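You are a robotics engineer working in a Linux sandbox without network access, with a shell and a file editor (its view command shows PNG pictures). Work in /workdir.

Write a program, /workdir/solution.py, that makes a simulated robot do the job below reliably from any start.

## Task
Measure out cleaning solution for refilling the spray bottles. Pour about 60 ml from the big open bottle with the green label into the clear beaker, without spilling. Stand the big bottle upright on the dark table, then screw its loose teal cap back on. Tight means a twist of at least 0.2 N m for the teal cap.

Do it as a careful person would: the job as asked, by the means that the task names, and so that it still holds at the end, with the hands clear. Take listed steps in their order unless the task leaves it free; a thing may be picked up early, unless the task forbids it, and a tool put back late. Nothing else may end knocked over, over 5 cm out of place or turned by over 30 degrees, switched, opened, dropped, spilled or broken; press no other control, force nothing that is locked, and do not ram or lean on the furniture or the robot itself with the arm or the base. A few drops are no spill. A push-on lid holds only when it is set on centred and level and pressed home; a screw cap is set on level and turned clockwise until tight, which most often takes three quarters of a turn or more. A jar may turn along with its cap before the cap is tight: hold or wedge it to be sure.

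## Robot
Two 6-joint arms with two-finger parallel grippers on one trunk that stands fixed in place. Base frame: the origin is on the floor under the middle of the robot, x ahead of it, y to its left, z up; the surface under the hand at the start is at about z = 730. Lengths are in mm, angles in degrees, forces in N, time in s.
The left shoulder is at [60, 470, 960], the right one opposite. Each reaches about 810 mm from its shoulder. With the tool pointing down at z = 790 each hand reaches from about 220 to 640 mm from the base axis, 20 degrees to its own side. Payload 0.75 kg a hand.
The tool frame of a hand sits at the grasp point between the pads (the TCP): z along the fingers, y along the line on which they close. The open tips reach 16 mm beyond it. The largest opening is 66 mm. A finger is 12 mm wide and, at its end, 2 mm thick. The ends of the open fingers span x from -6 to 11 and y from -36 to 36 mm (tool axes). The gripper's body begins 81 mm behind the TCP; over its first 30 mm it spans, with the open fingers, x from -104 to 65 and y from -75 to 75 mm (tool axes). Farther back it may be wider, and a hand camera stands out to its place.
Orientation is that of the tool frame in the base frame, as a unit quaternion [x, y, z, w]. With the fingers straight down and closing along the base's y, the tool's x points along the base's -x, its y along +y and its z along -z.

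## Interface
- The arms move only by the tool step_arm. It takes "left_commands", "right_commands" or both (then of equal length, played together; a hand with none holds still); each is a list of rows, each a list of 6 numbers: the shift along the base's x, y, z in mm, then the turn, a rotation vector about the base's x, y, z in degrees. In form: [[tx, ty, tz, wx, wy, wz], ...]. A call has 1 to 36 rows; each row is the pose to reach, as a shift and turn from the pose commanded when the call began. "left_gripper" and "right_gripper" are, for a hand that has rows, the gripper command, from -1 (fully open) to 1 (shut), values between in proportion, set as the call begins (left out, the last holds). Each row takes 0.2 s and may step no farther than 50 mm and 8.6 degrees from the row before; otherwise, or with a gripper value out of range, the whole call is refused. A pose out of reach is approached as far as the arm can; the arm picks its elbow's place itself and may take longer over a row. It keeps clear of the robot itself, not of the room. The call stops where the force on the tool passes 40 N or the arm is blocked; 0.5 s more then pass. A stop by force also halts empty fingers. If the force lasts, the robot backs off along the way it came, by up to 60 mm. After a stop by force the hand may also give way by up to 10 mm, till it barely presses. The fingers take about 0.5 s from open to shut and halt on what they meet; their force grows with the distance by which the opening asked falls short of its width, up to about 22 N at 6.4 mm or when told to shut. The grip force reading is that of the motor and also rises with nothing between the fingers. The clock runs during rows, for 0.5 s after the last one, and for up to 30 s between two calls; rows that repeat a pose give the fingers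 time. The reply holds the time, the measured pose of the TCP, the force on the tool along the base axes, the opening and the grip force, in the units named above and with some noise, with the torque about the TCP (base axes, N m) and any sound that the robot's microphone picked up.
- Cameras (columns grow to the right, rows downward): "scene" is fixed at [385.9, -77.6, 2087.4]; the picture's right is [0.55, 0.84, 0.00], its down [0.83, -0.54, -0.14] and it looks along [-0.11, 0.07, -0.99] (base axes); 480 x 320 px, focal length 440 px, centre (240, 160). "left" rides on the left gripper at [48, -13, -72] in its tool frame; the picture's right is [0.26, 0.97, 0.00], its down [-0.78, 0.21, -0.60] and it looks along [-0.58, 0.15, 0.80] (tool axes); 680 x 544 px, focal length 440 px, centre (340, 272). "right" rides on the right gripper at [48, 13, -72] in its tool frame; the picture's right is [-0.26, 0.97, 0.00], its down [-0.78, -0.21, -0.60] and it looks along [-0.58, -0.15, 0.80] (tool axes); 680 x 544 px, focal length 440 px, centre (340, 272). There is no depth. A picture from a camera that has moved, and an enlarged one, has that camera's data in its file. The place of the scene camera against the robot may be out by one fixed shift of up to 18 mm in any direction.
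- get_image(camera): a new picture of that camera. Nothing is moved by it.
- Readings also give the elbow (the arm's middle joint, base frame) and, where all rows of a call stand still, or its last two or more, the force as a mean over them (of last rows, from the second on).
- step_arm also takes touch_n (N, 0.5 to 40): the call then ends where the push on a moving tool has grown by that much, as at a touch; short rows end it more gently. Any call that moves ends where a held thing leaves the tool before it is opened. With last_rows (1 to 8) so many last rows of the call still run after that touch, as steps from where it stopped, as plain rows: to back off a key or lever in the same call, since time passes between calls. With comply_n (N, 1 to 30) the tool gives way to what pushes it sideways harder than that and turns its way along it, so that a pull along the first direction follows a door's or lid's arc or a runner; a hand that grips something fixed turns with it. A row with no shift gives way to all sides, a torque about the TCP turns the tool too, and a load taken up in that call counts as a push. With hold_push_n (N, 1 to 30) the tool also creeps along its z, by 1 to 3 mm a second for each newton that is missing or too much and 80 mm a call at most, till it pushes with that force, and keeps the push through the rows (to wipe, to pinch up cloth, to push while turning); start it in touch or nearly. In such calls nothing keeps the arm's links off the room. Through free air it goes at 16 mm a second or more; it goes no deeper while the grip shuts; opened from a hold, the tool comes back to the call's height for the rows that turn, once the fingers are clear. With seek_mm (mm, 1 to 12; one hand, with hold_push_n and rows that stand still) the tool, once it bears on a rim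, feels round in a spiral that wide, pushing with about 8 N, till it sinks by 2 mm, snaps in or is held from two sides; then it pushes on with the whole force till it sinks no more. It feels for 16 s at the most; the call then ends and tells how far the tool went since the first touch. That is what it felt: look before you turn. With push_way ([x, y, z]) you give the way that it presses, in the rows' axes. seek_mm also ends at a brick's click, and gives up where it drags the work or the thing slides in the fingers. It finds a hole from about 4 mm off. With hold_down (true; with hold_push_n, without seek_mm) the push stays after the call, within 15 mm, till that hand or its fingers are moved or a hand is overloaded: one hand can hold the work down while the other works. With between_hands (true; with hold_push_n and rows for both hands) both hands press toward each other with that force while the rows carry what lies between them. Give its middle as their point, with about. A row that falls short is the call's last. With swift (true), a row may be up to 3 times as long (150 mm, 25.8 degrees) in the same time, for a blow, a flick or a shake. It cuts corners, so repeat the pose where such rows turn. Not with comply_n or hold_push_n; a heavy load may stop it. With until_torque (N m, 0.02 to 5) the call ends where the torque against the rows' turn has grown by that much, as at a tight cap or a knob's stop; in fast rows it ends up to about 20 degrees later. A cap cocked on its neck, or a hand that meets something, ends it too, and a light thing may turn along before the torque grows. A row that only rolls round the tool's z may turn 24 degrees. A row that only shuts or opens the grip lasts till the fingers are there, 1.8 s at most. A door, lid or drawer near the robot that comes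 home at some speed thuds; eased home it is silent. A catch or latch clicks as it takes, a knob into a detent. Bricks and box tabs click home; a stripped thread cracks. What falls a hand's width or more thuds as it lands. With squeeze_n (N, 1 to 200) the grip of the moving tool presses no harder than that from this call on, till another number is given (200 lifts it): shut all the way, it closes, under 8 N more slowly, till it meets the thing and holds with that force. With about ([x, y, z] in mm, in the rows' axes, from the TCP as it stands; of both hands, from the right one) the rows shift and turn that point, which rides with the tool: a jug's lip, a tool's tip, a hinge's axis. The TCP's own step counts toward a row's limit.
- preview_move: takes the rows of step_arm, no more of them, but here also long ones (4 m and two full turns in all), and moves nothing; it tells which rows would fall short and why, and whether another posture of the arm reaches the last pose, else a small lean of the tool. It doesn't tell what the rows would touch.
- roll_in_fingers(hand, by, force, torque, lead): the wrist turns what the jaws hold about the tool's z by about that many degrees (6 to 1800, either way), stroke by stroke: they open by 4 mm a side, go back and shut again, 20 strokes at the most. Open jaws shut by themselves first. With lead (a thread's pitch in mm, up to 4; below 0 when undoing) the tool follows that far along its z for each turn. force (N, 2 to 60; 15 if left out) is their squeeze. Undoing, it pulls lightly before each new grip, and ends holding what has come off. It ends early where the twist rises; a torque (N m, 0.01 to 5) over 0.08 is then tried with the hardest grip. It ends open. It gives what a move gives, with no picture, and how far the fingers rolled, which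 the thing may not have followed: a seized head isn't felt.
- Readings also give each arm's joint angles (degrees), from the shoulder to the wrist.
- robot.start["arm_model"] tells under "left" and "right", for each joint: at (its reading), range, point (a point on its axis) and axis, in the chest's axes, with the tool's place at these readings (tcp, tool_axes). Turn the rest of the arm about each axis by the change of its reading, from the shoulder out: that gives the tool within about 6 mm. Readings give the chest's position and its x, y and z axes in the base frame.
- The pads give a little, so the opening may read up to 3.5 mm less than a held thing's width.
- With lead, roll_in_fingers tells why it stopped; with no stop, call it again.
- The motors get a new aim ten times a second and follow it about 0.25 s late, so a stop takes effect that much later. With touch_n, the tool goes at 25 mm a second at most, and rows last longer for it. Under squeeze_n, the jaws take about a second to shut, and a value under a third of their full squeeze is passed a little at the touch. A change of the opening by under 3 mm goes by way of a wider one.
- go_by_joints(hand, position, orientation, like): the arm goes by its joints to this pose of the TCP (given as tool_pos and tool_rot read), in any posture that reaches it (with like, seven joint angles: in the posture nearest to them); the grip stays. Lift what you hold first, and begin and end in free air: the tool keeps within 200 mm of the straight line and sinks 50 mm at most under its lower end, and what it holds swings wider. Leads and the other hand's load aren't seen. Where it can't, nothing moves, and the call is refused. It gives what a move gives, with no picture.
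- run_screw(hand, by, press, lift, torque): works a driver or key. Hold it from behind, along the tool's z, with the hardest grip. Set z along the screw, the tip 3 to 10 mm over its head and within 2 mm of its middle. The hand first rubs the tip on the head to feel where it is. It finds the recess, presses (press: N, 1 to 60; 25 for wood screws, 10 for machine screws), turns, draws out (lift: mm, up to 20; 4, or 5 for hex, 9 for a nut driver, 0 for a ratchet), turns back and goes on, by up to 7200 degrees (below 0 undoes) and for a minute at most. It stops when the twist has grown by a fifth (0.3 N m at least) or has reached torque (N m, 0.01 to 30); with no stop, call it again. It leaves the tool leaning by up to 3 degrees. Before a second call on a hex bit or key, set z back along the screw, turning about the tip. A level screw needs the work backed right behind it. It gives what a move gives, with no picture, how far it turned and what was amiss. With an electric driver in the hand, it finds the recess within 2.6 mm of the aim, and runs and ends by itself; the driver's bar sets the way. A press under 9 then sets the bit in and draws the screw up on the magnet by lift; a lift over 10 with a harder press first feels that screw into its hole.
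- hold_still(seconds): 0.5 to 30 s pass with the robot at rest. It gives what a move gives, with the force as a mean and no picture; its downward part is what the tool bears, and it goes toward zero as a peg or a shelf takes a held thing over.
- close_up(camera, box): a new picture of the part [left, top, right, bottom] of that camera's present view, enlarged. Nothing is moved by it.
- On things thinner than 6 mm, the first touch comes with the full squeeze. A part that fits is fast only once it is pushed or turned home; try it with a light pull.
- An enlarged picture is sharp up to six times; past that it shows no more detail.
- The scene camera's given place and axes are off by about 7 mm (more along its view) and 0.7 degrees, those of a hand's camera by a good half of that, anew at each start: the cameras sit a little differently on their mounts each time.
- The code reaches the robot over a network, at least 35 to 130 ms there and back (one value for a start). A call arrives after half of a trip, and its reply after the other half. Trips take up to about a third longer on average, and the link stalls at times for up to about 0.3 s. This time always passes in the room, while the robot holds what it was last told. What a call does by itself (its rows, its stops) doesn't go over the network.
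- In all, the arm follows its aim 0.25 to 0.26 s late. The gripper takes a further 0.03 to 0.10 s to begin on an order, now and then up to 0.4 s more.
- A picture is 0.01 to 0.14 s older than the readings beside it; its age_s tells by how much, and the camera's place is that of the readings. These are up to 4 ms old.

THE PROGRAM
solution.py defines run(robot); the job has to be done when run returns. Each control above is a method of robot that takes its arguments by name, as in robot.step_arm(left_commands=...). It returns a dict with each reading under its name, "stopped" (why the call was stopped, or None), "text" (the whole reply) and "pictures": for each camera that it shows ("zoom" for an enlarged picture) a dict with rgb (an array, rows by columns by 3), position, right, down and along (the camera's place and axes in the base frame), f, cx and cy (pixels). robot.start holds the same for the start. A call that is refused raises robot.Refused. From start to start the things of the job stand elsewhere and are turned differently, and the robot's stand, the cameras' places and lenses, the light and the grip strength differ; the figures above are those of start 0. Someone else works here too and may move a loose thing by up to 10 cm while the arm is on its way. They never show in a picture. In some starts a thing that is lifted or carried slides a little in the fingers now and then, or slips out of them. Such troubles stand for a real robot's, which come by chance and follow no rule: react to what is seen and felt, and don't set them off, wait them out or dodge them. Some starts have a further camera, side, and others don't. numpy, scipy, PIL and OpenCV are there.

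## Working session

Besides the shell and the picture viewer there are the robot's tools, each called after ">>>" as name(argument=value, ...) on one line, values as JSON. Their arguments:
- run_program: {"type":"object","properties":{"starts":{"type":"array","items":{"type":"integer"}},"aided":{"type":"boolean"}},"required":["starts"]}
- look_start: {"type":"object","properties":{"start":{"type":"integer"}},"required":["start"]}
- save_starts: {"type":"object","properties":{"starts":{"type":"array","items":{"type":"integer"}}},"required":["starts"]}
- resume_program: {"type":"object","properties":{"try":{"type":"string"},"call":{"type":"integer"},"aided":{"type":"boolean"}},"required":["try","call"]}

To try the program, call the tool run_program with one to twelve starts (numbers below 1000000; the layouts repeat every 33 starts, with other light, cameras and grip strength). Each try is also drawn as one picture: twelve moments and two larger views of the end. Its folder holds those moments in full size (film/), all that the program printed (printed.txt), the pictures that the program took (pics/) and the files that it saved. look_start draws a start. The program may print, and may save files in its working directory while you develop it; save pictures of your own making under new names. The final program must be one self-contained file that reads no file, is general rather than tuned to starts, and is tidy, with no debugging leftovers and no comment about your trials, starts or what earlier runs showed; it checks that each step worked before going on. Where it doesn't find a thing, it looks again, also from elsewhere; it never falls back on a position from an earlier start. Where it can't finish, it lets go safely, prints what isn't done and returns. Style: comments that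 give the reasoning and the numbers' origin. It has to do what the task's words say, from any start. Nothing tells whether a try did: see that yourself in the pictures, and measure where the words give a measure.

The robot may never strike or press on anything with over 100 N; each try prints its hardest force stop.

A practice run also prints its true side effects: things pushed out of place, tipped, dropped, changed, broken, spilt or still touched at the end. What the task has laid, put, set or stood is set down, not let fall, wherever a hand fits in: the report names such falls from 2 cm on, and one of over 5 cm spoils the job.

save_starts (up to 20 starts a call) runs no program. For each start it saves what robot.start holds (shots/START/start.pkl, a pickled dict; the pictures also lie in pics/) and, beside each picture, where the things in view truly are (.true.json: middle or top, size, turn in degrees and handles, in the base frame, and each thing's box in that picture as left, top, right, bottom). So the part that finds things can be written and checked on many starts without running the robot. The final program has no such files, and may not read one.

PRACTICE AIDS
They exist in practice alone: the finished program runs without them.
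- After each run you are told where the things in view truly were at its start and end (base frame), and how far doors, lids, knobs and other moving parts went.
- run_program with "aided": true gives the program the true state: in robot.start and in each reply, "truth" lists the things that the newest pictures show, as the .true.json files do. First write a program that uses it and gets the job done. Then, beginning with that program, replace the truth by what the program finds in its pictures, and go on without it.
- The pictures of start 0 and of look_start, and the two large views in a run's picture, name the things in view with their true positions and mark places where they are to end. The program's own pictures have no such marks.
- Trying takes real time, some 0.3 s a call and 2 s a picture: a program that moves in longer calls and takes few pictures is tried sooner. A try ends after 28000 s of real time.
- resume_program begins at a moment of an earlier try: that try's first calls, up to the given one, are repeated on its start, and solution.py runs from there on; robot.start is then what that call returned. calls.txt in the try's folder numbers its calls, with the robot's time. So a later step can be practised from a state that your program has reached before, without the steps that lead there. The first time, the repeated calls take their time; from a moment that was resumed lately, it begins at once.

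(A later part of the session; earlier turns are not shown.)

View /tmp/a.png

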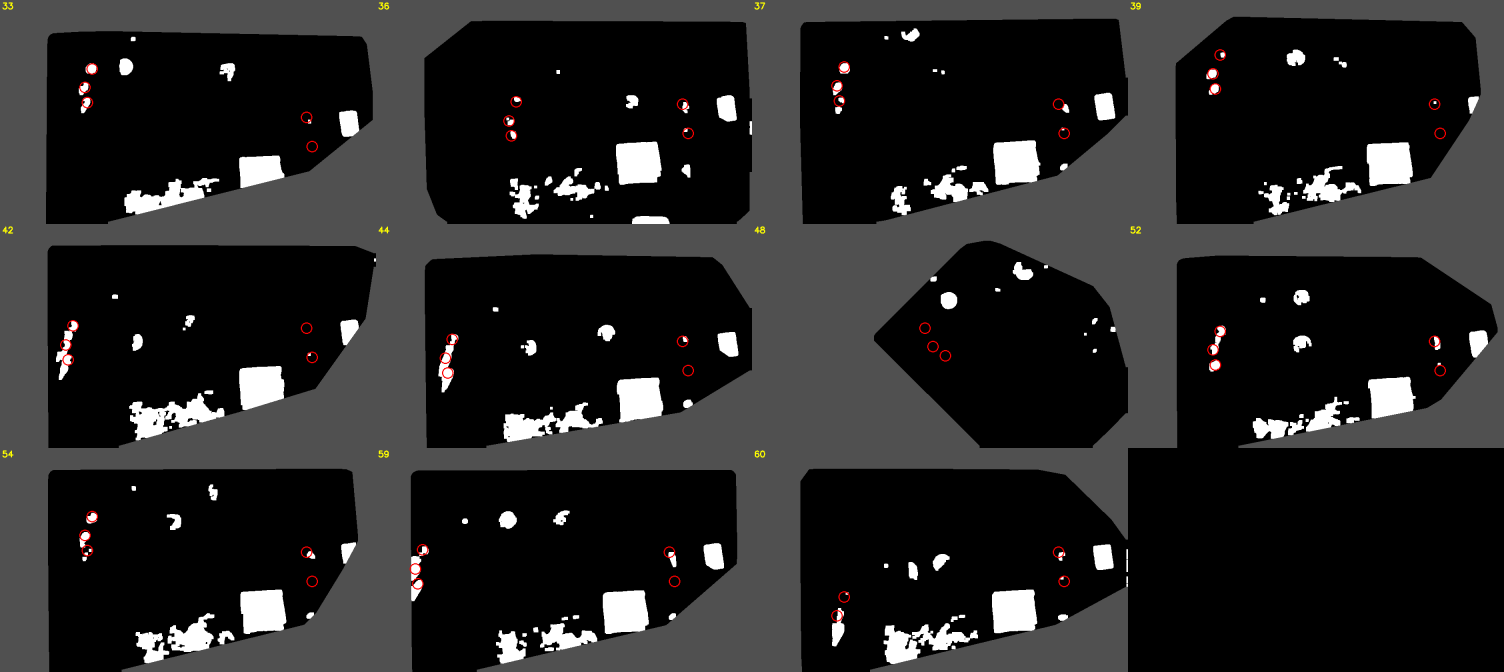

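```bash
cd /workdir && ls -la . src dev runs | head -120
```

```text
.:
total 76
drwxr-xr-x  8 agent agent  4096 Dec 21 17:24 .
drwxr-xr-x 22 root  root   4096 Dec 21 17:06 ..
drwxr-xr-x  3 agent agent  4096 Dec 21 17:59 dev
drwxr-xr-x  2 agent agent  4096 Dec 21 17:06 pics
drwxr-xr-x 26 agent agent  4096 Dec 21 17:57 runs
drwxr-xr-x 42 agent agent  4096 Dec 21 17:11 shots
-rw-r--r--  1 agent agent 36847 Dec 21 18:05 solution.py
drwxr-xr-x  2 agent agent  4096 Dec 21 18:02 src
drwxr-xr-x  3 agent agent  4096 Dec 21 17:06 start0

dev:
total 148
drwxr-xr-x 3 agent agent  4096 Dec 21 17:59 .
drwxr-xr-x 8 agent agent  4096 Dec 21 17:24 ..
drwxr-xr-x 2 agent agent  4096 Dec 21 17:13 __pycache__
-rw-r--r-- 1 agent agent   329 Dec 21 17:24 build.py
-rw-r--r-- 1 agent agent   774 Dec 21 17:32 cache_3629_359.pkl
-rw-r--r-- 1 agent agent  1610 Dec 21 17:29 cal.py
-rw-r--r-- 1 agent agent  1119 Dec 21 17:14 chk.py
-rw-r--r-- 1 agent agent 36847 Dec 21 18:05 core.py
-rw-r--r-- 1 agent agent  2240 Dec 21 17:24 e1.py
-rw-r--r-- 1 agent agent  2590 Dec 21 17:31 e2.py
-rw-r--r-- 1 agent agent  3086 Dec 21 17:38 e3.py
-rw-r--r-- 1 agent agent  2279 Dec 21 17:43 e4.py
-rw-r--r-- 1 agent agent  1908 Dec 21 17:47 e5.py
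-rw-r--r-- 1 agent agent   207 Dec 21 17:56 e6.py
-rw-r--r-- 1 agent agent  2280 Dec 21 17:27 fing.py
-rw-r--r-- 1 agent agent  2253 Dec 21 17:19 fit1.py
-rw-r--r-- 1 agent agent   929 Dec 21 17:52 fit2.py
-rw-r--r-- 1 agent agent  2962 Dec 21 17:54 fit3.py
-rw-r--r-- 1 agent agent  1188 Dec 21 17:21 fric.py
-rw-r--r-- 1 agent agent  2232 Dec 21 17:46 lg.py
-rw-r--r-- 1 agent agent  3251 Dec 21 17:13 lib0.py
-rw-r--r-- 1 agent agent   348 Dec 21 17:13 m.py
-rw-r--r-- 1 agent agent   788 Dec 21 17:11 mont.py
-rw-r--r-- 1 agent agent  1502 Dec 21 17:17 ortho.py
-rw-r--r-- 1 agent agent  2297 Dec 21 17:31 rec.py
-rw-r--r-- 1 agent agent  3168 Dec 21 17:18 reg.py
-rw-r--r-- 1 agent agent   931 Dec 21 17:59 sv.py
-rw-r--r-- 1 agent agent   848 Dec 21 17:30 t.py
-rw-r--r-- 1 agent agent   762 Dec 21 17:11 tab.py

runs:
total 104
drwxr-xr-x 26 agent agent 4096 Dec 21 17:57 .
drwxr-xr-x  8 agent agent 4096 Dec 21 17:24 ..
drwxr-xr-x  3 agent agent 4096 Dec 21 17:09 002_start1
drwxr-xr-x  4 agent agent 4096 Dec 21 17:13 004_start1
drwxr-xr-x  4 agent agent 4096 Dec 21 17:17 005_start8
drwxr-xr-x  4 agent agent 4096 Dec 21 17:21 006_start21
drwxr-xr-x  4 agent agent 4096 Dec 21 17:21 006_start8
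drwxr-xr-x  4 agent agent 4096 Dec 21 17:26 007_start12
drwxr-xr-x  4 agent agent 4096 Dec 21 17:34 008_start22
drwxr-xr-x  4 agent agent 4096 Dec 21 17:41 009_start22
drwxr-xr-x  4 agent agent 4096 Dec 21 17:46 010_start22
drwxr-xr-x  4 agent agent 4096 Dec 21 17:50 011_start22
drwxr-xr-x  4 agent agent 4096 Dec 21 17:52 011_start31
drwxr-xr-x  4 agent agent 4096 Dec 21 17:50 011_start6
drwxr-xr-x  4 agent agent 4096 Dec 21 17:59 012_start33
drwxr-xr-x  4 agent agent 4096 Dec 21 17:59 012_start36
drwxr-xr-x  4 agent agent 4096 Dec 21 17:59 012_start37
drwxr-xr-x  4 agent agent 4096 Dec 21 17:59 012_start39
drwxr-xr-x  4 agent agent 4096 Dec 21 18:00 012_start42
drwxr-xr-x  4 agent agent 4096 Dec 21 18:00 012_start44
drwxr-xr-x  4 agent agent 4096 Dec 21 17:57 012_start46
drwxr-xr-x  4 agent agent 4096 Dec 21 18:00 012_start48
drwxr-xr-x  4 agent agent 4096 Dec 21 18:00 012_start52
drwxr-xr-x  4 agent agent 4096 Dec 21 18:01 012_start54
drwxr-xr-x  4 agent agent 4096 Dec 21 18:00 012_start59
drwxr-xr-x  4 agent agent 4096 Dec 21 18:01 012_start60

src:
total 60
drwxr-xr-x 2 agent agent  4096 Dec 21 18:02 .
drwxr-xr-x 8 agent agent  4096 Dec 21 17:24 ..
-rw-r--r-- 1 agent agent  4425 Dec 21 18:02 10_geometry.py
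-rw-r--r-- 1 agent agent   744 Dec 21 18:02 15_things.py
-rw-r--r-- 1 agent agent 12478 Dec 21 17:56 20_arm.py
-rw-r--r-- 1 agent agent 11459 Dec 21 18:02 30_calibration.py
-rw-r--r-- 1 agent agent  1743 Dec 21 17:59 40_survey.py
-rw-r--r-- 1 agent agent  5998 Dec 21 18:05 50_finding.py
```

```bash
cd /workdir && cat src/10_geometry.py src/15_things.py src/20_arm.py
```

```text
from functools import cached_property

import cv2
import numpy as np
from scipy.optimize import least_squares
from scipy.spatial.transform import Rotation

TABLE_Z = 730.0            # given in the task
UP = np.array([0.0, 0.0, 1.0])
HANDS = ("left", "right")


class Failure(Exception):
    """A step could not be done."""


# ---------------------------------------------------------------- geometry

def turn(vector):
    """Rotation matrix of a rotation vector in degrees."""
    return cv2.Rodrigues(np.radians(np.asarray(vector, float)))[0]


def turn_vector(matrix):
    return np.degrees(Rotation.from_matrix(matrix).as_rotvec())


def unit(vector):
    vector = np.asarray(vector, float)
    return vector / (np.linalg.norm(vector, axis=-1, keepdims=True) + 1e-12)


def heading(yaw):
    """Level unit vector, yaw degrees to the left of straight ahead."""
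    return np.array([np.cos(np.radians(yaw)), np.sin(np.radians(yaw)), 0.0])


def bearing(vector):
    return float(np.degrees(np.arctan2(vector[1], vector[0])))


def tool_axes(yaw, pitch):
    """Fingers towards yaw and pitch degrees below level, closing along a level line, the
    camera on the lower (or, pointing down, the rear) side."""
    z = heading(yaw) * np.cos(np.radians(pitch)) - UP * np.sin(np.radians(pitch))
    y = heading(yaw + 90)
    return np.column_stack([np.cross(y, z), y, z])


def above(place, height):
    """The point that high over the table at a place."""
    return np.array([place[0], place[1], TABLE_Z + height])


class View:
    """A picture with its pinhole camera; the rows of axes are right, down and along."""

    def __init__(self, picture, position=None, axes=None):
        self.picture = picture
        self.rgb = picture["rgb"]
        self.f = picture["f"]
        # The given centre counts from the picture's corner, arrays from a pixel's middle.
        self.centre = np.array([picture["cx"], picture["cy"]]) - 0.5
        if position is None:
            position = picture["position"]
            u, _, v = np.linalg.svd([picture["right"], picture["down"], picture["along"]])
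            axes = u @ v
        self.position, self.axes = np.array(position, float), axes
        self.hidden = np.zeros(self.rgb.shape[:2], bool)       # by the camera's own fingers

    def project(self, points):
        local = (np.asarray(points, float) - self.position) @ self.axes.T
        return self.centre + self.f * local[..., :2] / np.maximum(local[..., 2:], 1e-3)

    def rays(self, pixels):
        flat = (np.asarray(pixels, float) - self.centre) / self.f
        return np.concatenate([flat, np.ones_like(flat[..., :1])], -1) @ self.axes

    def on_plane(self, pixels, z):
        rays = self.rays(pixels)
        return self.position + rays * (z - self.position[2]) / rays[..., 2:]

    def inside(self, pixels, margin=0):
        size = np.array(self.rgb.shape[1::-1])
        return ((pixels >= margin) & (pixels <= size - 1 - margin)).all(-1)

    @cached_property
    def steep(self):
        """Where the view looks down by over 25 degrees; flatter rays show the table too foreshortened."""
        rays = self.rays(np.mgrid[:self.rgb.shape[0], :self.rgb.shape[1]][::-1].transpose(1, 2, 0))
        return unit(rays)[..., 2] < -np.sin(np.radians(25))

    def shows(self, pixels, margin=0):
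        return self.inside(pixels, margin) & (sample(self.hidden.view(np.uint8), pixels) == 0)

    def box(self, point, radius):
        """The box for a close-up of a ball round the point, within the picture and at most six times."""
        size = np.array(self.rgb.shape[1::-1])
        half = self.f * radius / max((point - self.position) @ self.axes[2], 1.0)
        half = size * np.clip(half / size[1], 1 / 12, 1 / 2)
        middle = np.clip(self.project(point), half, size - half)
        return np.concatenate([middle - half, middle + half])


def sample(image, pixels):
    """The image's values at fractional pixels, in the shape of the pixels' array."""
    flat = np.asarray(pixels, np.float32).reshape(-1, 2)
    count = len(flat)
    grid = np.resize(flat, (count // 1024 + 1, 1024, 2))     # remap wants sides under 32767
    values = cv2.remap(image, grid, None, cv2.INTER_LINEAR, borderMode=cv2.BORDER_REPLICATE)
    return values.reshape(-1, *image.shape[2:])[:count].reshape(pixels.shape[:-1] + image.shape[2:])


def blur(image, sigma):
    return cv2.GaussianBlur(image, (0, 0), sigma)


# ---------------------------------------------------------------- the things of the job

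PLATE_X, PLATE_TOP = 185.0, 860.0          # the front edge of the plate that carries the arms (measured)


class Shape:
    """A round thing: (radius, height) from its foot up, as measured in close-ups."""

    def __init__(self, name, profile, rings):
        self.name, self.profile, self.rings = name, np.array(profile, float), rings
        self.radius, self.height = self.profile.max(0)


BOTTLE = Shape("bottle", [(32, 3), (32, 116), (31, 122), (29, 127), (25, 132), (20, 136), (15, 138), (11.5, 139), (10.7, 155.5)], [])
BEAKER = Shape("beaker", [(33.5, 1), (35, 95)], [(33.5, 1), (35, 95)])
CAP = Shape("cap", [(13, 0), (13, 15), (10, 24)], [])
# ---------------------------------------------------------------- the arms

JOINTS = [0, 1, 3, 4, 5, 6]      # the third of the seven readings is no joint on this arm
# The wrist is singular when straight, so rows can't lead from one of these postures to the other.
OVERHAND = np.array([45.0, 20, 0, 70, 0, 90, 0])       # wrist bent down
SIDEWAYS = np.array([45.0, 30, 0, 120, 0, -45, 0])     # wrist bent up
# Command minus reading (degrees) of a joint that has just moved up or down: friction and sag,
# measured on this type of arm. They are only first values, each move corrects them.
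LAG_UP = np.array([0.16, -0.2, 0, 0.0, 0.1, 0.1, 0.1])
LAG_DOWN = np.array([-0.13, -2.4, 0, -0.75, -0.1, -0.2, -0.1])
ROW_MM, ROW_DEG, MAX_ROWS = 48.0, 8.3, 36              # just under step_arm's limits


class Arm:
    """One arm: its kinematics, the errors of its readings, and moves that make up for friction.
    Poses are (position, axes) and are true ones, unless said otherwise."""

    def __init__(self, body, hand):
        self.body, self.hand = body, hand
        start = body.robot.start
        model = start["arm_model"][hand]
        chest, chest_axes = np.array(start["chest position"]), np.array(start["chest axes"])
        self.model_at = np.array(model["at"])
        self.limits = np.array(model["range"])
        self.points = chest + np.array(model["point"]) @ chest_axes
        self.joint_axes = unit(np.array(model["axis"]) @ chest_axes)
        self.model_tcp = chest + np.array(model["tcp"]) @ chest_axes
        self.model_axes = Rotation.from_matrix((np.array(model["tool_axes"]) @ chest_axes).T).as_matrix()
        self.shoulder = self.points[1]
        self.offsets = np.zeros(7)                     # true angle minus reading
        self.base_shift = np.zeros(3)                  # true place of the arm minus the model's
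        position, axes = self.read_pose()
        camera = View(start["pictures"][hand])
        self.camera_place = (camera.position - position) @ axes      # in the tool frame
        self.camera_axes = camera.axes @ axes
        self.given_mount = (self.camera_place, self.camera_axes)
        self.lag_up, self.lag_down = LAG_UP.copy(), LAG_DOWN.copy()
        self.command = self.angles()

    def forward(self, angles):
        """Pose and Jacobian (per degree) of the arm model at these angles."""
        axes, shift = np.eye(3), np.zeros(3)
        spins, pivots = np.zeros((7, 3)), np.zeros((7, 3))
        for j in JOINTS:
            spins[j], pivots[j] = axes @ self.joint_axes[j], axes @ self.points[j] + shift
            axes = axes @ turn(self.joint_axes[j] * (angles[j] - self.model_at[j]))
            shift = pivots[j] - axes @ self.points[j]
        position = axes @ self.model_tcp + shift
        jacobian = np.vstack([np.radians(np.cross(spins, position - pivots)).T, spins.T])
        return position, axes @ self.model_axes, jacobian

    def inverse(self, position, axes, like):
        """Angles at which the arm model has this pose, by damped Newton steps, or None."""
        angles = np.array(like, float)
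        weights = np.array([1, 1, 1, 3, 3, 3.0])       # a degree counts as 3 mm
        for _ in range(40):
            now, now_axes, jacobian = self.forward(angles)
            error = np.concatenate([position - now, turn_vector(axes @ now_axes.T)]) * weights
            if np.linalg.norm(error) < 0.02:
                return angles
            jacobian = jacobian * weights[:, None]
            step = jacobian.T @ np.linalg.solve(jacobian @ jacobian.T + 0.01 * np.eye(6), error)
            angles += step * min(1.0, 20 / np.abs(step).max())
        return None

    def solve(self, position, axes, like, margin=0.0):
        """Readings at which the tool truly has this pose, margin inside the limits, or None."""
        angles = self.inverse(position - self.base_shift, axes, like + self.offsets)
        if angles is None or angles[5] * like[5] < 0:
            return None
        angles = angles - self.offsets
        room = np.minimum(angles - self.limits[:, 0], self.limits[:, 1] - angles)
        # The arm is stretched at an elbow reading of 11; the wrist is singular at 0.
        if room[JOINTS].min() < margin or angles[3] < 12 + 3 * margin or abs(angles[5]) < 3 * margin:
            return None
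        return angles

    def read(self, name):
        return self.body.readings[self.hand + "_" + name]

    def read_pose(self):
        return np.array(self.read("tool_pos")), Rotation.from_quat(self.read("tool_rot")).as_matrix()

    def angles(self, picture=None):
        """The joints' readings, refined by the tool's position, which is read more finely, or
        still better by the place that a picture of this hand states for its camera."""
        coarse = np.array(self.read("joint angles"))
        position, axes, jacobian = self.forward(coarse)
        read_position, read_axes = self.read_pose()
        rounding = [2.0] * 3 + [4.0] * 3               # variances, as multiples of the joints'
        if picture is not None:
            camera = View(picture)
            read_axes = camera.axes.T @ self.given_mount[1]
            read_position, rounding = camera.position - read_axes @ self.given_mount[0], [0.1] * 3 + [0.01] * 3
        error = np.concatenate([read_position - position, turn_vector(read_axes @ axes.T)])
        return coarse + jacobian.T @ np.linalg.solve(jacobian @ jacobian.T + np.diag(rounding), error)

    def pose(self, angles=None):
        position, axes, _ = self.forward((self.angles() if angles is None else angles) + self.offsets)
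        return position + self.base_shift, axes

    def view(self, picture, angles=None):
        """A picture of this hand's camera, with the camera's true place."""
        position, axes = self.pose(self.angles(picture) if angles is None else angles)
        return View(picture, position + axes @ self.camera_place, self.camera_axes @ axes.T)

    def look(self, point=None, radius=None):
        """A new view; given a point, a close-up of the ball of this radius round it."""
        if point is None:
            picture = self.call("get_image", camera=self.hand)["pictures"][self.hand]
        else:
            whole = self.view(self.body.robot.start["pictures"][self.hand], self.angles())
            picture = self.body.close_up(self.hand, whole.box(point, radius))
        view = self.view(picture)
        view.hidden = finger_mask(self, picture, self.read("width"))
        return view

    def call(self, control, **arguments):
        return self.body.call(control, **arguments)

    def send(self, commands, hold=1, grip=None, **options):
        """Play commanded joint angles as rows, in as many calls as it takes."""
        commands = list(commands) + [commands[-1]] * hold
        poses = [self.forward(angles)[:2] for angles in [self.command] + commands]
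        rows = []
        for (before, before_axes), (after, after_axes), first, last in zip(
                poses, poses[1:], [self.command] + commands, commands):
            parts = int(max(np.linalg.norm(after - before) / ROW_MM,
                            np.linalg.norm(turn_vector(after_axes @ before_axes.T)) / ROW_DEG)) + 1
            rows += [first + (last - first) * (k + 1) / parts for k in range(parts)]
        if grip is not None:
            options[self.hand + "_gripper"] = grip
        while rows:
            origin, origin_axes, _ = self.forward(self.command)
            poses = [self.forward(angles)[:2] for angles in rows[:MAX_ROWS]]
            options[self.hand + "_commands"] = [
                np.concatenate([position - origin, turn_vector(axes @ origin_axes.T)]).tolist()
                for position, axes in poses]
            reply = self.call("step_arm", **options)
            self.command, rows = rows[:MAX_ROWS][-1], rows[MAX_ROWS:]
            if reply["stopped"] or "out of reach" in reply["text"]:
                self.take_command()
                raise Failure("the %s arm was stopped: %s" % (self.hand, reply["stopped"] or reply["text"]))
        return reply

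    def take_command(self):
        """Make the command known again after a call that has set it by itself."""
        self.jump(self.angles())

    def jump(self, angles):
        """Go to these readings by the joints, with the command midway between the two lags."""
        command = np.clip(angles + (self.lag_up + self.lag_down) / 2, *self.limits.T)
        position, axes, _ = self.forward(command)
        reply = self.call("go_by_joints", hand=self.hand, position=position.tolist(),
                          orientation=Rotation.from_matrix(axes).as_quat().tolist(), like=command.tolist())
        self.command = command
        if reply["stopped"]:
            raise Failure("the %s arm was stopped: %s" % (self.hand, reply["stopped"]))

    def follow(self, poses, **options):
        """Go through the poses, one a row. Each joint's command leads by its lag for the way
        in which it is to move; a joint that is to stay keeps its lead."""
        angles = begin = self.angles()
        lead, way, commands = self.command - angles, np.zeros(7), []
        for position, axes in poses:
            target = self.solve(position, axes, angles)
            if target is None:
                raise Failure("the %s arm can't reach %s" % (self.hand, np.round(position)))
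            change = target - angles
            moves = np.abs(change) > 0.02
            way = np.where(moves, np.sign(change), way)
            lead = np.where(moves, np.where(change > 0, self.lag_up, self.lag_down), lead)
            commands.append(target + lead)
            angles = target
        reply = self.send(commands, **options)
        self.learn_lags(begin, angles, way)
        return reply

    def learn_lags(self, begin, target, way):
        """A joint that fell short or ran over shows the lag of the way it was driven."""
        error = np.clip(target - self.angles(), -1, 1)
        long_move = np.abs(target - begin) > 3         # the sag may have changed: shift both lags
        self.lag_up += error * np.where(way > 0, 1, 0.7 * long_move)
        self.lag_down += error * np.where(way < 0, 1, 0.7 * long_move)
        overlap = np.maximum(self.lag_down - self.lag_up, 0)
        self.lag_up += overlap * (way <= 0)
        self.lag_down -= overlap * (way > 0)

    def move(self, position, axes=None, step=20.0, step_deg=6.0, within=None, **options):
        """Go in a straight line, step mm a row; then correct till within so many mm."""
        begin, begin_axes = self.pose()
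        axes = begin_axes if axes is None else axes
        self.follow(line((begin, begin_axes), (position, axes), step, step_deg), **options)
        for _ in range(5 if within else 0):
            if np.linalg.norm(self.pose()[0] - position) < within:
                break
            self.follow([(position, axes)], **options)

    def set_grip(self, command, **options):
        self.send([self.command], hold=3, grip=command, **options)
        return self.read("width")


def line(first, last, step, step_deg):
    """Poses along a straight line, without the first."""
    shift, spin = last[0] - first[0], turn_vector(last[1] @ first[1].T)
    count = int(max(np.linalg.norm(shift) / step, np.linalg.norm(spin) / step_deg)) + 1
    return [(first[0] + shift * k / count, turn(spin * k / count) @ first[1]) for k in range(1, count + 1)]


class Body:
    """The robot with its latest readings, its arms and its scene camera."""

    def __init__(self, robot):
        self.robot = robot
        self.readings = dict(robot.start)
        self.arms = {hand: Arm(self, hand) for hand in HANDS}
        self.scene = View(robot.start["pictures"]["scene"])

    def call(self, control, **arguments):
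        try:
            reply = getattr(self.robot, control)(**arguments)
        except self.robot.Refused as refusal:
            raise Failure("%s was refused: %s" % (control, refusal))
        self.readings.update(reply)
        return reply

    def scene_view(self, picture):
        return View(picture, self.scene.position, self.scene.axes)

    def look(self, point, radius):
        """The scene camera's close-up of the ball of this radius round a point."""
        return self.scene_view(self.close_up("scene", self.scene.box(point, radius)))

    def close_up(self, camera, box):
        return self.call("close_up", camera=camera, box=[int(round(side)) for side in box])["pictures"]["zoom"]
```

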